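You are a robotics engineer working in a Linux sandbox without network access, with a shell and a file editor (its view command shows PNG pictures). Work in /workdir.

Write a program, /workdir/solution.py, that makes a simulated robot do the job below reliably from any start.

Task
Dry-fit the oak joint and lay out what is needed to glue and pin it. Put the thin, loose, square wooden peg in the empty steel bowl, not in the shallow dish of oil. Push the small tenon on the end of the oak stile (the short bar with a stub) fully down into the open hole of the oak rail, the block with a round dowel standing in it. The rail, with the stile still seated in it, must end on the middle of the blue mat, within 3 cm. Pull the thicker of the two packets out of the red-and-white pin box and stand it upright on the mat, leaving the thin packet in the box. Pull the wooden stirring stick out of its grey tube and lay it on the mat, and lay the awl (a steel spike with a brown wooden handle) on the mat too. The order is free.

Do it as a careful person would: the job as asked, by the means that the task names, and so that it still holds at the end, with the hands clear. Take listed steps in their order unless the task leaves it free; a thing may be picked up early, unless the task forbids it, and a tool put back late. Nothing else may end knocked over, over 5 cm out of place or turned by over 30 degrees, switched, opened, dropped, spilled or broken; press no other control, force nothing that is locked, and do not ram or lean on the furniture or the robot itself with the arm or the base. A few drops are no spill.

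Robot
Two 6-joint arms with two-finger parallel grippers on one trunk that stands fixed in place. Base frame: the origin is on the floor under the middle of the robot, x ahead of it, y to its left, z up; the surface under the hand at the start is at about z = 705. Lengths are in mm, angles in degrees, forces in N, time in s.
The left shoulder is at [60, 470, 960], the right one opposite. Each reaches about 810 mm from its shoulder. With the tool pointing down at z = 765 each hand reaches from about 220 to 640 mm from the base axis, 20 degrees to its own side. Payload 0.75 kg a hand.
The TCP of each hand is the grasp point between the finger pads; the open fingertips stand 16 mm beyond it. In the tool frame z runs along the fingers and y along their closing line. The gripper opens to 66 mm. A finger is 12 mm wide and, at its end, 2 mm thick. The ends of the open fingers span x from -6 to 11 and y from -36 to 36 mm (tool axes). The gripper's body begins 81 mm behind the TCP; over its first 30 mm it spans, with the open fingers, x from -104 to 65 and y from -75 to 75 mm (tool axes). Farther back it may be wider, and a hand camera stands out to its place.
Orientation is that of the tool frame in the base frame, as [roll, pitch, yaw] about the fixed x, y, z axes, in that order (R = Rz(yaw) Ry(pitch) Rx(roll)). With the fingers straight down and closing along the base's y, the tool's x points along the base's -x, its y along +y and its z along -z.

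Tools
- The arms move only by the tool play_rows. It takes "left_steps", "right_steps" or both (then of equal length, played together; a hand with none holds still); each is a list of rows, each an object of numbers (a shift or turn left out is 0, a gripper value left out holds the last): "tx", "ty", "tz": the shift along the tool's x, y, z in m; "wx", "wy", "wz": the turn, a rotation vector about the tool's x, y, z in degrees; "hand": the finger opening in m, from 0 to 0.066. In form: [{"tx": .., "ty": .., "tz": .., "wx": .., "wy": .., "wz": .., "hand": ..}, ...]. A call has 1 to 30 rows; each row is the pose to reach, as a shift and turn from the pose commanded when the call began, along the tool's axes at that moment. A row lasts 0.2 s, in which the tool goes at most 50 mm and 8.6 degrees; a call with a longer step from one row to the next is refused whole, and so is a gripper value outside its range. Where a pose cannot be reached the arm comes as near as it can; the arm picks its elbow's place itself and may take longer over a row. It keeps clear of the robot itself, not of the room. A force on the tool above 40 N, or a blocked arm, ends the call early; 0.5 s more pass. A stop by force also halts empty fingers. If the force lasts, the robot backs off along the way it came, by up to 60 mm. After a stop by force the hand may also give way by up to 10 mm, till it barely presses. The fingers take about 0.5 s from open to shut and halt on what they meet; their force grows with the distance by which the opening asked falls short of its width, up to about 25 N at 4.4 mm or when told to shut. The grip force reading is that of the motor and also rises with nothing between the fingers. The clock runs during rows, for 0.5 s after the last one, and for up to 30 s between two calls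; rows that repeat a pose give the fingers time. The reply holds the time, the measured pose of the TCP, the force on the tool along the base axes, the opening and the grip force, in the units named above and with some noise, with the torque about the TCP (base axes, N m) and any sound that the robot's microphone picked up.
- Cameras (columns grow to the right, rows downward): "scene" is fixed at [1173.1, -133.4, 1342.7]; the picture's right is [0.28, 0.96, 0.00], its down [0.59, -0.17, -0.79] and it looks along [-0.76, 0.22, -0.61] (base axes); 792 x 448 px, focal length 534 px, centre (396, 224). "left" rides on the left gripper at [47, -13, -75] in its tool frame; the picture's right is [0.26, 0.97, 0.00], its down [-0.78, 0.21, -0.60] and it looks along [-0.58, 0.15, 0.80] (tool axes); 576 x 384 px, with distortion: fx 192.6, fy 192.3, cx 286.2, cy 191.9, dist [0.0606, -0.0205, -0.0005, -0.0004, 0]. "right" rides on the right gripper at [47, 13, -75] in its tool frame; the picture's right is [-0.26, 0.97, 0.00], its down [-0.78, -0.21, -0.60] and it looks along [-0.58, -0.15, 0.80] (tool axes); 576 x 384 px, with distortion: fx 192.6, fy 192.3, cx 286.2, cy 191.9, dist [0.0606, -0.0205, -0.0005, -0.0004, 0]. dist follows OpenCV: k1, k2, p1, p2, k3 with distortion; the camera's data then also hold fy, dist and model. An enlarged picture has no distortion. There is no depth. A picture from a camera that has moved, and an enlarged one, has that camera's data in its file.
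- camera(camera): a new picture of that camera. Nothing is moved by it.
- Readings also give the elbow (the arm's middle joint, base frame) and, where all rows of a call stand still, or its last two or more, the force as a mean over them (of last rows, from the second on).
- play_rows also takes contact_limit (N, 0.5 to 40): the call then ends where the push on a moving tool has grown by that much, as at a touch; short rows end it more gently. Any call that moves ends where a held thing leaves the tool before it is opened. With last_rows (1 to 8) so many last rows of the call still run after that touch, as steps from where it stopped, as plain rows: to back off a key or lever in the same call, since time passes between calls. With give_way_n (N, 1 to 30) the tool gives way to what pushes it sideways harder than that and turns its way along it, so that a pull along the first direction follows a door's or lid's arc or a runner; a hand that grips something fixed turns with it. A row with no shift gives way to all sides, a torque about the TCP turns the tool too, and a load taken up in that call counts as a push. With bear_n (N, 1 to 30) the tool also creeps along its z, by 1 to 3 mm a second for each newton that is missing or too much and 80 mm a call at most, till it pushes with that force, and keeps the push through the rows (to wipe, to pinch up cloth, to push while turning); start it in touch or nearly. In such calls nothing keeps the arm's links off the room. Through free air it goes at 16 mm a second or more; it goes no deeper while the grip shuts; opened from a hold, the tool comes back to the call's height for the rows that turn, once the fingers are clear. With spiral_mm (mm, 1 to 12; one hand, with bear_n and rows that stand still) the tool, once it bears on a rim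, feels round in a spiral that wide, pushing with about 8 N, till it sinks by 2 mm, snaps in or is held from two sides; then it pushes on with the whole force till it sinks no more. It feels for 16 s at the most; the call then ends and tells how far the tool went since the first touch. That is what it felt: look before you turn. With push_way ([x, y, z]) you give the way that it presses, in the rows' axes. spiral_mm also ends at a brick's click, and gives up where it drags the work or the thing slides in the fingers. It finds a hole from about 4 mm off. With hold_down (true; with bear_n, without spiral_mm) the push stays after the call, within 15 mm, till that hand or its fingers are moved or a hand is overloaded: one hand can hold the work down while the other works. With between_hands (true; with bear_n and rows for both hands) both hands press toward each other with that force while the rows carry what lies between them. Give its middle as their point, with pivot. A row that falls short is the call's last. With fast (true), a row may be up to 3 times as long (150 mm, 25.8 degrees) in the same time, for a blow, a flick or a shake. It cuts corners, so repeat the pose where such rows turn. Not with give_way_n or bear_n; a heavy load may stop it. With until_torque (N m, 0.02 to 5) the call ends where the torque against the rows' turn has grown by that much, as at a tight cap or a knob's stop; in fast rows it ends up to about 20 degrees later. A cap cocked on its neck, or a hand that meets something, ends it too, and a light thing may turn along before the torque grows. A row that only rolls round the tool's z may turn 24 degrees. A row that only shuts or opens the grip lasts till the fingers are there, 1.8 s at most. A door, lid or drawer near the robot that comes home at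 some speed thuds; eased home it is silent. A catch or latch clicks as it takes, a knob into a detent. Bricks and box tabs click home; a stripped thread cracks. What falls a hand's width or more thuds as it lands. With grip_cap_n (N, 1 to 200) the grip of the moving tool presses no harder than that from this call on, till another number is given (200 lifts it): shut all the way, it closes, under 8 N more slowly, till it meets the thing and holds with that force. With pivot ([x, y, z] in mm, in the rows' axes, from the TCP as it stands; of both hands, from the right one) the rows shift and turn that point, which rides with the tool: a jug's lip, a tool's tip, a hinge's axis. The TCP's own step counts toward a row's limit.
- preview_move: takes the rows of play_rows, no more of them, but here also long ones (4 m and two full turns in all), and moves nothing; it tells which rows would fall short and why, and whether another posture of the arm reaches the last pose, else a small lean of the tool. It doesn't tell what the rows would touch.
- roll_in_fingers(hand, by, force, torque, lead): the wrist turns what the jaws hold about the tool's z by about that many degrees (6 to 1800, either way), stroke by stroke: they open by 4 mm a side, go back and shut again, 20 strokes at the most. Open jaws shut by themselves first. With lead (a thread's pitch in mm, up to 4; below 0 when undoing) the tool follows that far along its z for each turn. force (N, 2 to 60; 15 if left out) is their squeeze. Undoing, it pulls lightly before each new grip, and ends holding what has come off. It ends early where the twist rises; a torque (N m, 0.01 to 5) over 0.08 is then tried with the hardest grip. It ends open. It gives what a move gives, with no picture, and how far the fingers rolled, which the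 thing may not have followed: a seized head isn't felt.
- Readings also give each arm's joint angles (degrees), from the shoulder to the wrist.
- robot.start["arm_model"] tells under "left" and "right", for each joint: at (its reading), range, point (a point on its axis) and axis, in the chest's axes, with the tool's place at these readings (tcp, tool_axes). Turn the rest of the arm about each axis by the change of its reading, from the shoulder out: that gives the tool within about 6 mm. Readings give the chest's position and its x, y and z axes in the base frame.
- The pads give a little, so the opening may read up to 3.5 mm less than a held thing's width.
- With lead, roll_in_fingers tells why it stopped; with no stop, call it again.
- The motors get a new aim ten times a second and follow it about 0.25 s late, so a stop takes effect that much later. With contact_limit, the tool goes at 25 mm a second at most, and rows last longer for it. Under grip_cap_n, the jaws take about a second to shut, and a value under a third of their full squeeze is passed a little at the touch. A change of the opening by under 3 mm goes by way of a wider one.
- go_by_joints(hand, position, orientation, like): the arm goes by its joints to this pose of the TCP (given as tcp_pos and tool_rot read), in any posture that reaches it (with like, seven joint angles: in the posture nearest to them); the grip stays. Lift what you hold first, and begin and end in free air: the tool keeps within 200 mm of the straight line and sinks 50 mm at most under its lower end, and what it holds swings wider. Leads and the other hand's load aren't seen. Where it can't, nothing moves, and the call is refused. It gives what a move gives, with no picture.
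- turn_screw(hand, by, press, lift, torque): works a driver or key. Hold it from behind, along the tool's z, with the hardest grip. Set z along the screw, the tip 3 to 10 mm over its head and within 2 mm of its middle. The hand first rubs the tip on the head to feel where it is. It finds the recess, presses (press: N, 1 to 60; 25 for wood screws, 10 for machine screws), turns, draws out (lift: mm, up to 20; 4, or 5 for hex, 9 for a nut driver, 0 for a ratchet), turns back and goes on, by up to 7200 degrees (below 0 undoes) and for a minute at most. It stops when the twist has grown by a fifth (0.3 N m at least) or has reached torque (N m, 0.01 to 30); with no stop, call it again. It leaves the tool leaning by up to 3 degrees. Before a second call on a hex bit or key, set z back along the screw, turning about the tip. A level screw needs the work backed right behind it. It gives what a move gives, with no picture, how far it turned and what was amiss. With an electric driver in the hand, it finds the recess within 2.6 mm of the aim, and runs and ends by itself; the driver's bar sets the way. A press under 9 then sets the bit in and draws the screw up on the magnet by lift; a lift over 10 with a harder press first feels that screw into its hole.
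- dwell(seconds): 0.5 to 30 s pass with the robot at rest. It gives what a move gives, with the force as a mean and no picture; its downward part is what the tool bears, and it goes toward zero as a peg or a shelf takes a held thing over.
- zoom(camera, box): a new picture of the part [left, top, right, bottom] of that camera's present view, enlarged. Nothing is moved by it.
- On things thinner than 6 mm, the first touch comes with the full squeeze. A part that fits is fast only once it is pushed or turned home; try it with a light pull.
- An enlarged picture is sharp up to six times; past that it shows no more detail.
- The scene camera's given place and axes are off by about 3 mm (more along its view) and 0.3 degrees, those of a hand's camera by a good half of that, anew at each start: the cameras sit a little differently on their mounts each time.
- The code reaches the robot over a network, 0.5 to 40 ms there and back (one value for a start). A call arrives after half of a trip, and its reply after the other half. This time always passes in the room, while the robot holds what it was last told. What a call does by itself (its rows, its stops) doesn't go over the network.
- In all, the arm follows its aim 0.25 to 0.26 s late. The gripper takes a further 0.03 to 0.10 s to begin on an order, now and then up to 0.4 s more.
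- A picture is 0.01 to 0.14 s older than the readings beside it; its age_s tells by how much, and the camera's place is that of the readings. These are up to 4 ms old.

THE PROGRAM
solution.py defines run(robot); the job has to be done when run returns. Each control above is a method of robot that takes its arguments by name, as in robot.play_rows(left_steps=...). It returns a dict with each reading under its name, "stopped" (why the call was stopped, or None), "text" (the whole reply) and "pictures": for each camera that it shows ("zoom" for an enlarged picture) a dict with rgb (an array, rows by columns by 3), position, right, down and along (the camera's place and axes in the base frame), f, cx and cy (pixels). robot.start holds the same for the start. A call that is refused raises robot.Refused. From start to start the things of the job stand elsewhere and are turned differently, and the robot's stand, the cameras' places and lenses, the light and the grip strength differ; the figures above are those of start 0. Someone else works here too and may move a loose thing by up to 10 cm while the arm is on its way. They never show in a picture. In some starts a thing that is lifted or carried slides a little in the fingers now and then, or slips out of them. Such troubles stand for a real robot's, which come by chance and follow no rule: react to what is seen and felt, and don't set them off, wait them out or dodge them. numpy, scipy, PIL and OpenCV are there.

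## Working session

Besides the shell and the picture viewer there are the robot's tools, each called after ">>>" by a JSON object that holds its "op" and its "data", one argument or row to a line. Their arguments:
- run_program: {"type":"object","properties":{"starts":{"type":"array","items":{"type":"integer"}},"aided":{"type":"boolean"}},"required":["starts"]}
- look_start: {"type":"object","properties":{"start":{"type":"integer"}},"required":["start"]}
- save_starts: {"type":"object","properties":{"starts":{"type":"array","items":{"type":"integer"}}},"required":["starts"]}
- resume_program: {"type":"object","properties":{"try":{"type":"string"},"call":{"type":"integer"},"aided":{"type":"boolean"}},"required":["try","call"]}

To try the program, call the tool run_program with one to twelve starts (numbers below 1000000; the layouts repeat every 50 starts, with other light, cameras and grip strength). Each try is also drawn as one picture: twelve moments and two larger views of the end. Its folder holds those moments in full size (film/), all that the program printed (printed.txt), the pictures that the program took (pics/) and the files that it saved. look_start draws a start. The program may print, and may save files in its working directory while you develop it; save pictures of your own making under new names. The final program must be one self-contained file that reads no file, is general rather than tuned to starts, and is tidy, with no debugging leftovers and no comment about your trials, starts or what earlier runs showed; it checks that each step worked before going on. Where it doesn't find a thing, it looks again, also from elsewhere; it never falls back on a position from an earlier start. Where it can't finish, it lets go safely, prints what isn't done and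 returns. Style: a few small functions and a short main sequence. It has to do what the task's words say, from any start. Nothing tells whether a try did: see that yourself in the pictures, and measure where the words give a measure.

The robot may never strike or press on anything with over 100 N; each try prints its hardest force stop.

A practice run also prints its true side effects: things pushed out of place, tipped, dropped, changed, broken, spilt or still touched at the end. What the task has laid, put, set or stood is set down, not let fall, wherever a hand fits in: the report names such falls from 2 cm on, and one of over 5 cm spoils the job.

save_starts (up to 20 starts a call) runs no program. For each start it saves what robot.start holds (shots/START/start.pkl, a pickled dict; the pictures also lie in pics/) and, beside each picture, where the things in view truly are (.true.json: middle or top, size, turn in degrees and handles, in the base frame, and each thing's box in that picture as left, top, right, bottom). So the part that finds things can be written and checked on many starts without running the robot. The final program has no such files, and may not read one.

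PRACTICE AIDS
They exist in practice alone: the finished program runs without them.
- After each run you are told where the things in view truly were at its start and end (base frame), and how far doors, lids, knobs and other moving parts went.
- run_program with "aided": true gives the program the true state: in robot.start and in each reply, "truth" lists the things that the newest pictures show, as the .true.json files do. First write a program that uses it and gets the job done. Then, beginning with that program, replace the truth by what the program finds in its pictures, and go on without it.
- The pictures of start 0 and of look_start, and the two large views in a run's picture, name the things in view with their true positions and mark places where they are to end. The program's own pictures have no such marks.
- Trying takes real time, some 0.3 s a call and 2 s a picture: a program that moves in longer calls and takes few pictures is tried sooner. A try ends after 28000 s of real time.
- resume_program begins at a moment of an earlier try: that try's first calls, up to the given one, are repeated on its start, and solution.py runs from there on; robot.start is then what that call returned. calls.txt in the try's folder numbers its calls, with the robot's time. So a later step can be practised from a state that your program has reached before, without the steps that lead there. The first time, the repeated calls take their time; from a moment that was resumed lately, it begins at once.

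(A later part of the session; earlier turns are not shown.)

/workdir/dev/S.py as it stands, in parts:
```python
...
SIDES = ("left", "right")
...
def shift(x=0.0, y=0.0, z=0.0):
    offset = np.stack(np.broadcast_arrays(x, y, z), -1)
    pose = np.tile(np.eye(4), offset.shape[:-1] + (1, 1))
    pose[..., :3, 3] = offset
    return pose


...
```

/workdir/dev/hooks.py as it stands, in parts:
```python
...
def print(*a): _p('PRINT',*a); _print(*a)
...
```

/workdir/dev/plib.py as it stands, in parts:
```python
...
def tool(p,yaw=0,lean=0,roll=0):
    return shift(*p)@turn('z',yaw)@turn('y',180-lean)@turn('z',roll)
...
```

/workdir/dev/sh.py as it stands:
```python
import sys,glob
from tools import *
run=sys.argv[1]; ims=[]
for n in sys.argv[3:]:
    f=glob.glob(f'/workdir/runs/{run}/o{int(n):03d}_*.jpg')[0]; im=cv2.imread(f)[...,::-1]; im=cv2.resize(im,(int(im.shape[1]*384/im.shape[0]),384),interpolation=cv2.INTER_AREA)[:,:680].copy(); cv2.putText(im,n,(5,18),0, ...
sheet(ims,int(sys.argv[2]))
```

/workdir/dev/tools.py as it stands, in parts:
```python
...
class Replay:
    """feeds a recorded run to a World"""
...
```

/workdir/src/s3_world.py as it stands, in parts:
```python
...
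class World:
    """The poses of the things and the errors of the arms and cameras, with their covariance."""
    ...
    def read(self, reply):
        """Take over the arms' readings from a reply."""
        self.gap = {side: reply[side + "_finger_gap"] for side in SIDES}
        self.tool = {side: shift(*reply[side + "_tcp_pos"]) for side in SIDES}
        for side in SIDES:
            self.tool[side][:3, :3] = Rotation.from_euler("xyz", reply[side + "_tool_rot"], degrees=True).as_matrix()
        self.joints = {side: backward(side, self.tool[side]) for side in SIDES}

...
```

```bash
cd /workdir/runs; grep "GRIP\|PLACE\|PECK" 011_start0/dbg.txt | cut -c1-170; tail -32 011_start0/dbg.txt | head -22| cut -c1-220; echo; grep "GRIP\|PLACE\|PECK" 011_start5/dbg.txt| cut -c1-170; grep -n "" 011_start5/dbg.txt | tail -52 | head -32 | cut -c1-220
```

```text
[15 58s] GRIP peg right [ 276.1 -133.8  766.3] lean 15 toward -176 x 4 q [  52.6   35.5  100.3   11.    55.4 -141.8] site [-0.2  0.  16.3] 0.2s
[32 97s] PLACE peg True [354.6  62.6 719. ] 60 hand [354.8  62.8 735.2] lean 14 toward 61 x -120 0.0s
[50 129s] GRIP rail right [ 287.6 -100.4  733.5] lean 15 toward 91 x -90 q [ 55.4  35.5 109.7  19.   24.2 -55.4] site [3.5 0.  8.3] 0.6s
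[67 155s] PLACE rail True [ 579.5 -162.5  729. ] -0 hand [ 581.4 -162.5  736.4] lean 15 toward 1 x 180 0.1s
[87 186s] GRIP stile right [ 310.7 -232.3  727.9] lean 23 toward -0 x -180 q [ 54.9  29.  131.5 -75.4  19.  122.6] site [-11.   0.   8.] 0.1s
[103 210s] PLACE stile True [ 540.3 -161.5  781.6] 168 hand [ 540.3 -168.7  791.3] lean 68 toward 90 x 89 0.0s
[129 248s] PECK True
[139 261s] GRIP packet left [554.8 112.6 802.4] lean 38 toward -0 x 180 q [ 43.6  47.   75.  -43.6  37.5  74.6] site [24.  -0.  50.4] 0.8s
[157 296s] PLACE packet True [540.7 -61.6 752. ] 135 hand [523.9 -44.9 802.8] lean 37 toward -45 x 135 0.1s
[175 327s] GRIP stick left [427.  241.9 850.2] lean 57 toward -6 x -13 q [  46.1   18.5  133.9 -120.3   38.5  -31.3] site [-35.4   0.   17.4] 0.5s
[174 327s] look scene f2006 1.2s mat:0.95/0.17[-0.2 -1.4  0. ] rail:0.76/0.58[ 0.3 -1.3  0.3] stile:0.74/0.85[ 0.6 -1.9  0.7] bowl:0.38/0.23[ 0.8 -1.4 -0.4] box:0.71/0.57[ 1.1 -1.4  0.4] thin :0.67/0.43[ 0.8 -1.  -0.1] p
[175 327s] look left f396 1.0s mat:0.95/0.61[-0.2 -1.3  0. ] rail:0.73/0.53[ 0.3 -1.3  0.3] stile:0.63/0.27[ 0.5 -1.9  0.7] packe:0.92/0.97[ 0.1 -1.4 -0.1]
[175 327s]   track packet 0.86/1.98 [540.1 -61.4 751.9] [ 0.1 -1.4 -0.1]  0.2s
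[175 327s] GRIP stick left [427.  241.9 850.2] lean 57 toward -6 x -13 q [  46.1   18.5  133.9 -120.3   38.5  -31.3] site [-35.4   0.   17.4] 0.5s
[177 340s]     travel left miss [-2.   0.5 -3.3] [-0.1  0.7 -0. ] at [379.3 247.4 877.2] lead [ 0.   0.2 -0.  -0.5  0.5  0.3] F [1.0, -1.9, 6.7] 
[178 340s] look left f193 1.0s mat:0.90/0.67[-0.2 -1.3  0. ] rail:0.61/0.44[ 0.4 -1.2  0.3] stile:0.68/0.31[ 0.6 -1.9  0.7] box:0.65/0.85[ 1.  -1.3  0.4] thin :0.69/0.83[ 0.7 -1.  -0.1] tube:0.75/0.92[ 0.9 -1.3  0.2] sti
[179 340s] look scene f1885 1.1s bowl:0.65/0.52[ 0.7 -1.2 -0.4] tube:0.83/0.74[ 0.9 -1.4  0.2] stick:0.41/0.71[7.4 1.7 5.8] peg:0.54/0.45[ 0.6 -1.2 -0.4]
[180 340s] look left f375 1.2s mat:0.89/0.31[-0.3 -1.2 -0. ] box:0.81/0.86[ 1.4 -1.2  0.4] thin :0.73/0.85[ 0.9 -1.1 -0. ] tube:0.73/0.77[ 1.  -1.5  0.2] stick:0.45/0.63[7.4 1.7 5.8] packe:0.78/0.45[ 0.2 -1.3 -0.1] awl:0
[180 340s]   track stick 0.54/1.97 [455.3 236.7 815. ] [20.3 -3.3  7. ]  0.5s
[181 347s]     slide left miss [-0.  -1.9 -0.7] [ 0.2 -0.  -0.2] at [409.8 237.1 860.1] lead [-0.  -0.  -0.7 -0.2  0.2  0.1] F [-5.1, 8.0, 6.8] 
[182 347s] look scene f1864 1.1s bowl:0.65/0.54[ 0.6 -1.2 -0.4] tube:0.82/0.57[ 0.8 -1.4  0.2] stick:0.17/1.00[20.3 -3.3  7. ] peg:0.53/0.48[ 0.4 -1.2 -0.4]
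[183 347s] look left f323 1.1s rail:0.64/0.32[ 0.3 -1.1  0.3] box:0.83/0.79[ 0.9 -0.9  0.4] thin :0.72/0.83[ 0.7 -1.1 -0. ] tube:0.60/0.67[ 0.7 -1.2  0.1] stick:0.86/0.52[19.9 -3.   7.5] packe:0.83/0.73[ 0.1 -1.1 -0.1] a
[183 347s]   track stick 0.42/1.63 [463.7 232.8 807.7] [28.7 -7.2 -0.3]  0.3s
[187 354s]     settle left miss [ 0.7 -1.8  1.8] [ 0.2 -0.3  0.3] at [416.5 245.  850.5] lead [ 0.2 -1.  -0.6  0.1 -0.5 -0.3] F [-4.8, 4.5, -0.5] 
[188 356s]     slide left miss [ 0.6 -0.8 -1.7] [0.1 0.7 0.1] at [441.8 238.9 837.6] lead [-0.   0.3 -0.6 -0.   0.5 -0.3] F [-7.6, 4.9, 6.8] 
[190 358s]     settle left miss [-1.5  0.5 -1.6] [-0.2  0.3 -0.2] at [439.7 240.2 837.7] lead [ 0.  -0.9  0.  -0.5  0.8  0.3] F [5.2, -3.4, -2.7] 
[191 359s]     fingers 0 -> 13.3
[192 362s]     slide left miss [-0.6 -1.1 -0.2] [0.4 0.2 0.2] at [415.3 247.6 971.5] lead [ 0.1 -1.7 -0.8  0.3  0.  -0.4] F [1.2, -0.1, -11.8] 
[193 362s] look scene f1596 1.0s tube:0.74/0.51[ 2.8 -3.2  0.1] stick:0.28/0.99[28.7 -7.9 -0.8]
[194 362s] look left f264 0.9s mat:0.84/0.19[-0.4 -1.1 -0. ] rail:0.58/0.38[ 0.3 -1.1  0.3] stile:0.68/0.64[ 0.5 -1.7  0.7] thin :0.68/0.45[ 0.7 -1.1 -0. ] stick:0.69/0.30[27.4 -7.6 -1.4] packe:0.81/0.39[ 0.1 -1.1 -0.1] 
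[194 362s]   track stick 0.82/1.18 [407.3 248.6 933.5] [-3.7  0.6 -8.5] inhand [-38.9  -1.    5.   -2.3 178.7   0.1] 0.2s
[194 362s] PRINT there is no place to set down the stick

[15 59s] GRIP peg right [ 377.7 -166.2  767.4] lean 30 toward 4 x -176 q [ 52.   29.  117.5 -56.2  25.  101.8] site [-4.6 -0.  17.4] 0.3s
[32 95s] PLACE peg True [427.3  85.9 719. ] -120 hand [429.   88.8 737.3] lean 31 toward 61 x -120 0.0s
[47 125s] GRIP rail right [ 384.2 -134.4  732.7] lean 8 toward 91 x -90 q [ 42.1  39.7  97.3  13.8  37.2 -55. ] site [3.9 0.  7.3] 0.6s
[64 151s] PLACE rail True [ 579.7 -206.3  729. ] 45 hand [ 583.4 -202.8  736.9] lean 7 toward 47 x -135 0.1s
[81 179s] GRIP stile right [ 309.3 -276.9  727.7] lean 23 toward -0 x -180 q [ 46.5  25.4 141.3 -91.8  15.3 140.6] site [-11.   0.   8.] 0.0s
[98 205s] PLACE stile True [ 550.  -236.   781.5] 108 hand [ 544.8 -230.9  793.1] lean 68 toward -45 x -45 0.0s
[117 240s] PECK True
[127 252s] GRIP packet left [543.4  66.6 802.1] lean 45 toward 1 x -180 q [ 48.2  52.   69.1 -52.2  41.1  84.9] site [-32.4   0.   50.1] 0.8s
[145 290s] PLACE packet True [ 539.1 -107.6  752. ] -45 hand [515.8 -84.8 802.4] lean 45 toward -44 x 135 0.2s
[164 321s] GRIP stick left [421.9 192.1 847.8] lean 51 toward 2 x 2 q [ 52.7  22.8 120.2 -83.6  39.9 -53.5] site [-35.4   0.   17.4] 0.8s
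[183 357s] PLACE stick False [ 290. -120.  708.] -90 hand [289.9 -81.2 724.3] lean 29 toward -89 x 90 0.3s
210:[169 335s]   track stick 0.68/1.97 [433.1 192.4 809.6] [-1.9  2.4  1.6]  0.3s
211:[170 341s]     slide left miss [ 0.4 -1.2 -2.7] [ 0.   0.3 -0.2] at [400.5 190.3 862.4] lead [-0.1 -0.4 -0.5 -0.6 -0.1  0.5] F [-7.7, 10.4, 4.0] 
212:[171 341s] look scene f2165 1.0s bowl:0.88/0.36[-1.9  2.7 -0.5] tube:0.77/0.84[-1.6  2.8  0.2] stick:0.68/0.53[-1.9  2.4  1.4]
213:[172 341s] look left f348 1.2s bowl:0.87/0.40[-1.8  2.9 -0.5] box:0.84/0.86[-1.2  2.8  0.1] packe:0.88/0.41[-1.5  2.1 -0.1] thin :0.68/0.87[-1.1  2.5  0. ] tube:0.78/0.89[-1.5  2.7  0.3] peg:0.48/0.43[-1.7  3.2  0.4]
214:[172 341s]   track stick 0.62/1.36 [433.2 192.6 809.5] [-1.8  2.6  1.5]  0.2s
215:[176 349s]     settle left miss [ 2.6 -1.   2.3] [ 0.4 -0.1  0.2] at [402.8 190.7 867.3] lead [ 0.2 -2.  -0.2 -0.1  0.1  0.2] F [1.9, -5.5, -7.0] 
216:[177 351s]     slide left miss [-0.3 -0.6 -2.6] [0.4 0.2 0. ] at [421.6 191.7 844.6] lead [-0.1 -0.2 -0.9  0.4  0.1 -0.4] F [-9.7, 9.0, 5.4] 
217:[179 352s]     settle left miss [ 1.7 -1.2  2.2] [0.4 0.  0.1] at [423.6 191.1 849.4] lead [ 0.1 -0.3  0.1 -0.4  0.4  0.4] F [2.1, -4.8, 2.9] 
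218:[180 354s]     fingers 0 -> 15.0
219:[181 357s]     slide left miss [-0.8  0.3  1.3] [-0.  -0.2  0.2] at [444.9 192.5 983.9] lead [-0.4 -2.  -0.9  0.3 -0.2 -0.5] F [-1.8, 2.2, -9.1] 
220:[182 357s] look scene f1786 1.0s tube:0.75/0.67[-1.5  2.7  0.3] stick:0.65/0.97[-1.6  3.2  0.2]
221:[183 357s] look left f187 0.9s mat:0.87/0.22[-1.6  2.5 -0.3] rail:0.59/0.39[-0.8  2.4  0.2] stile:0.80/0.68[-1.7  2.1  0.6] bowl:0.80/0.19[-1.8  2.9 -0.5] box:0.67/0.24[-1.1  2.8  0.1] packe:0.84/0.33[-1.5  2.1 -0.1]
222:[183 357s]   track stick 0.68/1.27 [453.9 192.1 942.6] [-1.1  3.1 -0.4] inhand [-38.8  -0.1  16.3  -0.1 150.7   0.5] 0.2s
223:[183 357s] PLACE stick False [ 290. -120.  708.] -90 hand [289.9 -81.2 724.3] lean 29 toward -89 x 90 0.3s
224:[185 367s]     travel left miss [-3.8  1.8 -1.8] [-0.1 -0.3 -0.2] at [286.1 -79.4 777.4] lead [-0.  -0.2 -0.3  0.1 -0.4  0. ] F [2.5, -5.4, 4.6] 
225:[186 367s] look scene f2475 1.0s stick:0.70/0.66[-1.5  2.6  1.9]
226:[187 367s] look left f295 0.9s mat:0.93/0.15[-1.7  2.6 -0.3] packe:0.58/0.24[-1.6  2.  -0.1] stick:0.67/0.31[-2.3  2.   1.6]
227:[187 367s]   track stick 0.84/0.97 [ 286.7 -116.   758.6] [-2.3  2.   1.6] inhand [-38.4  -0.1  16.9  -0.1 150.5   0.1] 0.2s
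228:[188 367s] look left f193 0.9s packe:0.79/0.41[-1.7  2.  -0. ] stick:0.75/0.29[-2.2  2.1  2.7]
229:[189 367s] look scene f2475 1.0s stick:0.82/0.65[-1.9  3.   1.3]
230:[190 367s] look left f295 0.9s mat:0.91/0.15[-1.7  2.6 -0.3] packe:0.69/0.24[-1.7  1.9 -0. ] stick:0.70/0.30[-1.8  1.6  1.6]
231:[190 367s]   track stick 0.82/1.26 [ 287.2 -115.4  756.6] [-1.8  1.6  1.6] inhand [-38.5  -0.2  17.9   0.1 149.3  -0.1] 0.3s
232:[191 377s]     slide left miss [-0.3  0.9 -1.7] [ 0.  -0.3 -0.2] at [289.5 -80.6 738.2] lead [-0.2 -0.4 -0.9  0.4 -0.4 -0.2] F [-9.4, 15.4, 7.3] 
233:[192 377s] look scene f2545 1.1s stick:0.93/0.65[-2.7  3.3 -1.3]
234:[193 377s] look left f298 0.9s stick:0.65/0.32[-3.3  3.  -0.7]
235:[193 377s]   track stick 0.83/0.98 [ 289.7 -119.   721.3] [-3.3  3.  -0.7] inhand [-38.2  -0.   18.2   0.1 150.2  -0.5] 0.2s
236:[195 382s]     settle left miss [-0.3  0.5 -0.8] [-0.1 -0.2  0.2] at [289.7 -81.3 737.4] lead [ 0.1 -0.6 -1.2 -0.6  0.3  0.5] F [-8.9, 17.0, 4.5] 
237:[196 384s]     slide left miss [ 0.2 -2.   1. ] [ 0.2  0.3 -0.1] at [290.2 -83.7 726.2] lead [ 0.  -0.4 -1.   0.  -0.  -0.1] F [-8.9, 16.9, 8.0] 
238:[197 385s]     fingers 32 -> 31.8
239:[198 387s]     slide left miss [ 0.6 -1.1  3.4] [ 0.1  0.2 -0.4] at [291.2 -57.9 777.4] lead [-0.2 -2.8  0.3  0.3  0.1 -0.1] F [8.9, -16.4, -9.4] 
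240:[199 388s]     fingers 66 -> 65.9
241:[199 388s] PRINT Traceback (most recent call last):
```

```bash
cd /workdir/runs; sed -n '25,80p' 011_start2/dbg.txt | cut -c1-220
```

```text
[12 51s]     travel right miss [-0.8 -0.1 -0.1] [-0.2 -0.   0.1] at [ 299.2 -470.1 1039.9] lead [-0.4 -1.2  0.1  0.4  0.2 -0.3] F [12.2, 1.7, 3.4] 
[13 55s]     travel left miss [ 0.8 -0.9 -1.5] [-0.   0.1 -0.1] at [ 380.8  169.1 1028.5] lead [ 0.1 -0.3 -0.8  0.2  0.4  0.2] F [-11.8, 13.5, -7.4] 
[14 55s] look left f193 1.6s rail:0.74/0.60[-2.3  6.2  0.2] stile:0.67/0.61[-2.4  5.9 -0.1] bowl:0.78/0.81[-1.3  5.2 -0. ] box:0.71/0.51[-1.1  5.6  0.5] thin :0.60/0.53[-1.2  5.5 -0.1] tube:0.75/0.88[-1.   6.1  0. ] awl:
[15 55s] look left f396 0.9s rail:0.78/0.40[-2.3  6.2  0.2] bowl:0.84/0.82[-1.6  5.3 -0.1] box:0.84/0.48[-1.2  5.7  0.4] tube:0.71/0.93[-1.1  6.3  0. ] stick:0.59/0.52[-2.   5.7 -2.1] packe:0.85/0.16[-1.1  5.3 -0. ]
[15 55s] GRIP peg left [314.5 -48.6 765.2] lean 7 toward 4 x -176 q [ 68.1  59.2  51.3 -10.2  66.1  76.2] site [-2.   0.  15.3] 0.2s
[16 62s]     travel left miss [-1.8 -0.3 -0.1] [ 0.  -0.1 -0.1] at [305.7 -49.5 819.7] lead [ 0.1 -0.3 -0.2 -0.3 -0.2  0.1] F [2.3, -6.0, 5.1] 
[17 62s] look left f193 0.8s mat:0.77/0.27[-0.9  4.6 -0. ] rail:0.30/0.67[-2.   4.8  0.1] stile:0.60/0.38[-1.1  4.6 -0.1] bowl:0.54/0.45[-1.7  4.3 -0.1] peg:0.54/1.00[-2.1  4.6 -0. ]
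[18 62s] look scene f2706 1.0s rail:0.81/0.91[-2.   4.8  0.1] peg:0.67/1.00[-2.   4.7 -0. ]
[19 62s] look left f396 0.8s rail:0.32/0.68[-2.   4.8  0.1] peg:0.73/1.00[-2.   4.6 -0.1]
[19 62s]   track peg 0.72/3.00 [313.  -50.4 749.9] [-2.   4.6 -0.1]  0.3s
[20 68s]     slide left miss [ 1.1 -0.5 -0.4] [-0.1  0.1  0. ] at [312.6 -51.1 792.6] lead [-0.1 -0.4 -0.8 -0.3 -0.2  0.2] F [-11.6, 23.4, 3.9] 
[21 68s] look scene f2718 1.1s rail:0.84/0.74[-2.   4.7  0.1] peg:0.63/0.91[-1.9  4.6 -0.1]
[22 68s] look left f396 0.8s rail:0.34/0.66[-2.1  4.8  0.1] peg:0.69/1.00[-2.   4.7 -0.1]
[22 68s]   track peg 0.67/1.91 [313.  -50.3 749.9] [-2.   4.7 -0.1]  0.2s
[26 75s]     settle left miss [ 0.8 -0.6  1.3] [-0.3  0.2  0.1] at [312.3 -51.1 794.3] lead [ 0.  -0.3 -1.  -0.  -0.1  0. ] F [-8.0, 20.3, 2.7] 
[27 77s]     slide left miss [ 1.6 -0.7  1.2] [-0.3  0.1  0.2] at [316.6 -50.8 766.4] lead [-0.1 -0.3 -1.  -0.1 -0.1 -0.2] F [-9.8, 22.2, 4.7] 
[29 78s]     settle left miss [ 1.6 -1.2  1. ] [-0.2  0.1 -0. ] at [316.6 -51.4 766.2] lead [ 0.3 -1.6  0.7  0.2 -0.2  0.3] F [8.7, -18.7, 1.3] 
[30 80s]     fingers 0 -> 8.9
[31 81s]     slide left miss [-1.5 -2.7  4.8] [-0.6  0.1 -0.1] at [314.7 -53.4 821. ] lead [ 0.1 -2.9 -0.8  0.   0.2 -0.1] F [-1.1, 2.1, -7.2] 
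[32 81s] look scene f2718 1.2s rail:0.57/0.70[-2.   8.7  0.1] peg:0.47/0.45[-0.3  4.   1. ]
[33 81s] look left f337 0.9s rail:0.32/0.73[-2.   8.7  0.1] peg:0.54/0.43[0.3 3.8 0.7]
[33 81s]   track peg 0.61/0.87 [313.3 -53.2 807.7] [0.3 3.8 0.7] inhand [ -2.2   0.3  13.3 179.9  -0.8  -4.7] 0.2s
[33 81s] PLACE peg True [456.3  96.3 719. ] 135 hand [457.6  94.5 732.3] lean 3 toward -45 x 134 0.0s
[34 90s]     travel left miss [ 0.3  0.9 -0.1] [ 0.2  0.1 -0. ] at [457.9  95.3 787.3] lead [-0.1 -0.3 -0.1  0.  -0.2  0.1] F [4.2, -3.7, 4.7] 
[35 90s] look scene f2718 1.3s rail:0.48/0.39[-2.1  8.7  0.1] bowl:0.85/0.83[-1.4  4.3 -0.1] tube:0.80/0.22[-1.9  5.4 -0.1] packe:0.77/0.22[-1.3  5.1  0. ]
[36 90s] look left f300 0.9s bowl:0.88/0.44[-1.3  4.4 -0.1] peg:0.64/0.42[-1.1  4.9  4.5]
[36 90s]   track peg 0.92/0.36 [458.1  94.3 768. ] [ 1.1  2.3 -1. ] inhand [  -6.    -1.1   17.8 -174.1   -2.7  -30. ] 0.3s
[37 90s] look left f193 0.9s rail:0.80/0.18[-2.1  8.7  0.1] bowl:0.91/0.44[-1.2  4.4 -0.1] peg:0.83/0.34[ 1.1  2.4 -0. ]
[38 90s] look scene f2228 1.2s rail:0.59/0.58[-2.   8.7  0.1] bowl:0.85/0.83[-1.2  4.3 -0. ] box:0.77/0.28[-1.2  5.2  0.5] thin :0.72/0.30[-1.2  5.3 -0.1] tube:0.84/0.20[-1.9  5.4 -0.1] packe:0.68/0.33[-1.3  5.1  0. ]
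[39 90s] look left f288 0.9s bowl:0.88/0.44[-1.2  4.3 -0. ] peg:0.86/0.36[ 1.1  2.4 -0.1]
[39 90s]   track bowl 0.89/1.73 [456.8  96.3 728. ] [-1.2  4.3 -0. ]  0.3s
[39 90s] PRINT the hand no longer fits at the peg
[39 90s] PLACE peg True [456.8  96.3 719. ] -135 hand [460.4 101.4 736.5] lean 20 toward -124 x -134 0.0s
[41 106s]     travel left miss [0.1 2.2 0.3] [ 0.1 -0.1  0.1] at [460.5 103.5 791.8] lead [ 0.  -0.3  0.   0.1 -0.4 -0. ] F [4.1, -4.0, 4.9] 
[42 106s] look scene f2706 1.2s rail:0.48/0.39[-2.   8.7  0.1] bowl:0.86/0.83[-1.2  4.3 -0. ] peg:0.17/0.55[-2.1  3.5 -2.7] packe:0.71/0.23[-1.2  5.1  0. ]
[43 106s] look left f293 0.8s bowl:0.78/0.51[-1.1  4.2 -0. ] peg:0.83/0.36[-1.3  2.9 -2.1]
[43 106s]   track peg 0.65/0.67 [457.9 100.6 789. ] [-0.1  4.6 13. ] inhand [  -4.9   -0.5    1.5 -170.2   -2.9  -52.9] 0.2s
[44 106s] look left f193 0.8s mat:0.84/0.24[-0.7  4.2  0.1] bowl:0.86/0.51[-1.2  4.5 -0.1] peg:0.88/0.34[-0.2  4.6 14. ]
[45 106s] look scene f2228 1.2s rail:0.61/0.58[-2.   8.8  0.1] bowl:0.85/0.82[-1.3  4.4 -0.1] box:0.79/0.28[-1.2  5.1  0.5] thin :0.71/0.30[-1.2  5.4 -0.1] peg:0.53/0.32[ 0.2  5.  14.2] packe:0.67/0.33[-1.2  5.2  0. ]
[46 106s] look left f254 0.8s mat:0.86/0.19[-0.7  4.1  0.1] bowl:0.72/0.51[-1.3  4.3 -0.1] peg:0.84/0.35[ 0.1  4.8 14.3]
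[46 106s]   track bowl 0.83/1.85 [456.7  96.3 727.9] [-1.3  4.3 -0.1]  0.2s
[46 106s] PRINT the hand no longer fits at the peg
[46 106s] PRINT there is no place to set down the peg
[46 106s] PRINT there is no place to set down the peg
[46 106s] PRINT there is no place to set down the peg
[46 106s] PRINT there is no place to set down the peg
[46 106s] PRINT there is no place to set down the peg
[46 106s] PRINT there is no place to set down the peg
[48 123s]     travel left miss [-1.5  0.3 -0. ] [-0.1 -0.1  0. ] at [ 298.5  470.3 1040. ] lead [-0.  -1.2  0.1 -0.1  0.1 -0.2] F [11.9, -2.0, 3.6] 
[48 123s] PRINT not done: ['peg', 'rail', 'stile', 'packet', 'stick', 'awl']
[48 123s] PRINT calls 48 sim 122.8 cpu 72
```

```bash
cd /workdir/dev; python3 sh.py 011_start2 3 32 33 36 37 42 43; python3 - <<'E'
from tools import *
R=Replay('011_start2')
for n,k,kw,r in R.log:
    for t in r.get('truth',[]):
        if 'peg' in t['name'] and n>28: print(n,{a:b for a,b in t.items() if a in('centre','yaw','tilt')},r.get('left_finger_gap'))
E
```

```text
29 {'centre': [315.0, -55.0, 750.0], 'yaw': -86.0, 'tilt': 90} 26.0
30 {'centre': [314.0, -54.0, 751.0], 'yaw': -85.0, 'tilt': 92} 8.9
31 {'centre': [313.0, -57.0, 806.0], 'yaw': -85.0, 'tilt': 92} 8.9
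32 {'centre': [313.0, -57.0, 806.0], 'yaw': -85.0, 'tilt': 92} None
33 {'centre': [313.0, -57.0, 807.0], 'yaw': -85.0, 'tilt': 92} None
34 {'centre': [458.0, 91.0, 771.0], 'yaw': -135.0, 'tilt': 88} 8.8
35 {'centre': [458.0, 91.0, 771.0], 'yaw': -135.0, 'tilt': 88} None
36 {'centre': [457.0, 92.0, 769.0], 'yaw': -135.0, 'tilt': 88} None
37 {'centre': [457.0, 92.0, 768.0], 'yaw': -135.0, 'tilt': 87} None
38 {'centre': [457.0, 92.0, 768.0], 'yaw': -135.0, 'tilt': 87} None
39 {'centre': [457.0, 92.0, 768.0], 'yaw': -135.0, 'tilt': 87} None
40 {'centre': [455.0, 96.0, 871.0], 'yaw': -66.0, 'tilt': 71} 8.8
41 {'centre': [459.0, 95.0, 777.0], 'yaw': -43.0, 'tilt': 64} 8.8
42 {'centre': [459.0, 95.0, 777.0], 'yaw': -43.0, 'tilt': 64} None
43 {'centre': [458.0, 96.0, 776.0], 'yaw': -43.0, 'tilt': 64} None
44 {'centre': [458.0, 96.0, 775.0], 'yaw': -43.0, 'tilt': 64} None
45 {'centre': [458.0, 96.0, 775.0], 'yaw': -43.0, 'tilt': 64} None
46 {'centre': [458.0, 96.0, 775.0], 'yaw': -43.0, 'tilt': 64} None
47 {'centre': [343.0, 441.0, 1028.0], 'yaw': -85.0, 'tilt': 84} 8.8
48 {'centre': [306.0, 470.0, 1029.0], 'yaw': -90.0, 'tilt': 84} 8.8
```

View /workdir/pics/z.png

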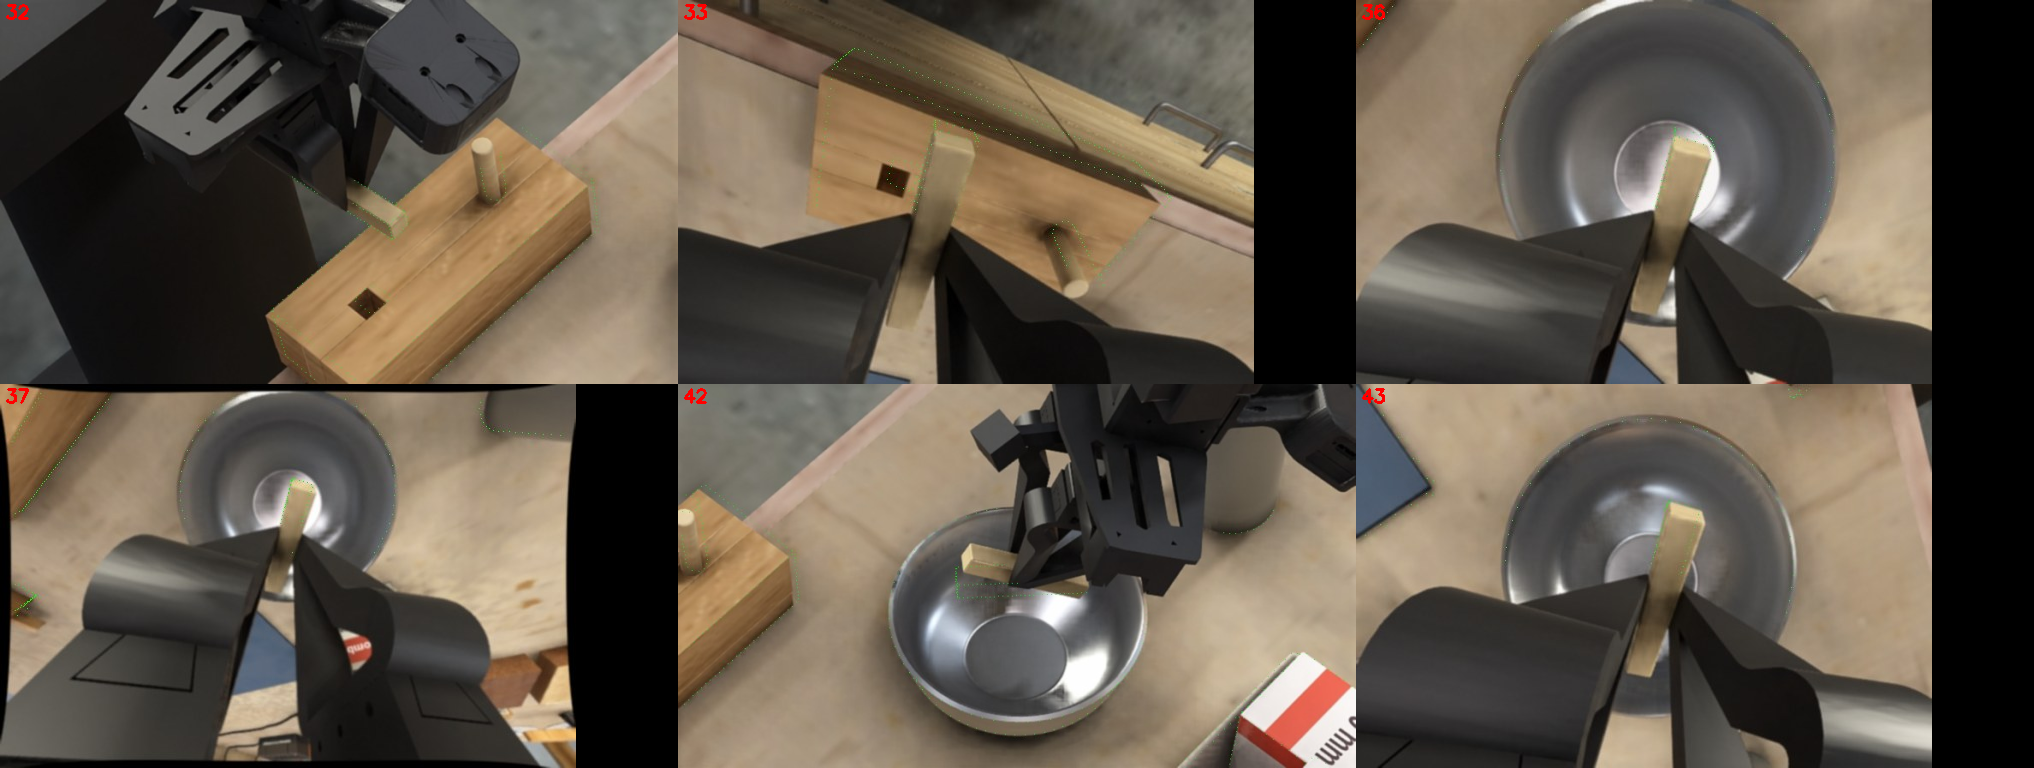

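```bash
cd /workdir/dev; cat > d5.py <<'E'
from tools import *
import sys
for run in sys.argv[1:]:
    R=Replay(run); w=World(R); out=[]
    for n,k,kw,r in R.log:
        if 'left_tcp_pos' in r: w.read(r); last=n
        for c,p in r.get('pictures',{}).items():
            cam=kw.get('camera')
            if cam in SIDES:
                g=shift(*p['position']); g[:3,:3]=Rotation.from_matrix(np.c_[p['right'],p['down'],p['along']]).as_matrix()
                T=g@inv(w.mounts[cam]); out.append(f'{n}({n-last}):{(T-w.tool[cam])[:3,3]}')
    print(run,' '.join(out[:44]))
print([ (k,v) for k,v in R.log[17][3].items() if k not in('pictures','truth')])
E
python3 d5.py 011_start2 011_start5
```

```text
011_start2 10(1):[ 0.1 -0.1 -0.2] 11(2):[ 0.4  0.2 -0. ] 14(1):[-0.   0.2 -0. ] 15(2):[ 0.1 -0.1  0.2] 17(1):[-0.2  0.1 -0. ] 19(3):[-0.2  0.3 -1.1] 22(2):[-0.1 -0.2  0. ] 33(2):[-0.1 -0.2  0.7] 36(2):[-0.5  0.3 -2. ] 37(3):[-0.6  0.9 -2.6] 39(5):[-0.6  1.2 -3.1] 43(2):[-0.5  0.4 -1.3] 44(3):[-0.6  0.8 -2.1] 46(5):[-0.7  1.  -2.6]
011_start5 10(1):[0.1 0.1 0.6] 11(2):[0.4 0.4 0.8] 14(1):[ 0.1 -0.2  0.1] 15(2):[ 0.2 -0.6  0.5] 18(1):[-0.5  0.2 -0.8] 20(3):[-0.7 -0.3 -1.7] 23(2):[ 0.8 -0.2 -0.2] 32(2):[0.5 0.3 0.9] 35(2):[-0.2 -1.1 -1.9] 36(3):[-0.5 -1.3 -3.2] 38(5):[-0.7 -1.6 -4.1] 41(2):[-0.1 -0.5 -0.9] 47(2):[-0.  -1.3 -0.2] 49(1):[ 0.1 -1.1 -0.3] 51(3):[-0.1 -1.6 -1.1] 54(2):[ 0.6 -0.8 -0.4] 64(2):[-0.1 -1.5  0.3] 67(2):[-0.8 -1.1 -1.8] 68(3):[-1.  -1.5 -2.8] 70(5):[-1.2 -1.7 -3.3] 73(2):[ 0.4 -0.5  0.1] 81(2):[-0.1 -0.8  0.3] 84(1):[ 0.1  0.1 -0.4] 86(3):[-0.5  0.2 -0.8] 89(2):[ 0.   0.5 -0.2] 98(2):[-0.5 -0.3  0.1] 102(2):[ 0.1 -0.8 -1.1] 103(3):[-0.1 -1.  -1.6] 105(5):[-0.1 -1.3 -1.9] 108(2):[-0.  -0.5 -0.8] 111(2):[ 0.2 -0.2 -0. ] 122(2):[ 0.2 -0.7  0.3] 127(2):[-0.  -0.3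  0.6] 132(1):[-0.  -0.1 -0.4] 134(3):[-0.3  0.1 -1.8] 137(2):[ 0.3 -1.2 -0.5] 145(2):[ 0.2 -0.5  1. ] 148(2):[ 0.5 -0.7  0.7] 149(3):[ 1.  -1.2  1.2] 151(5):[ 1.2 -1.4  1.4] 154(2):[-1.5 -0.4 -1.1] 164(2):[-0.6 -0.2  0.4] 167(1):[-0.9  0.2 -0.5] 169(3):[-1.5  1.3 -1.4]
[('stopped', None), ('text', 'taken'), ('taken', '')]
```

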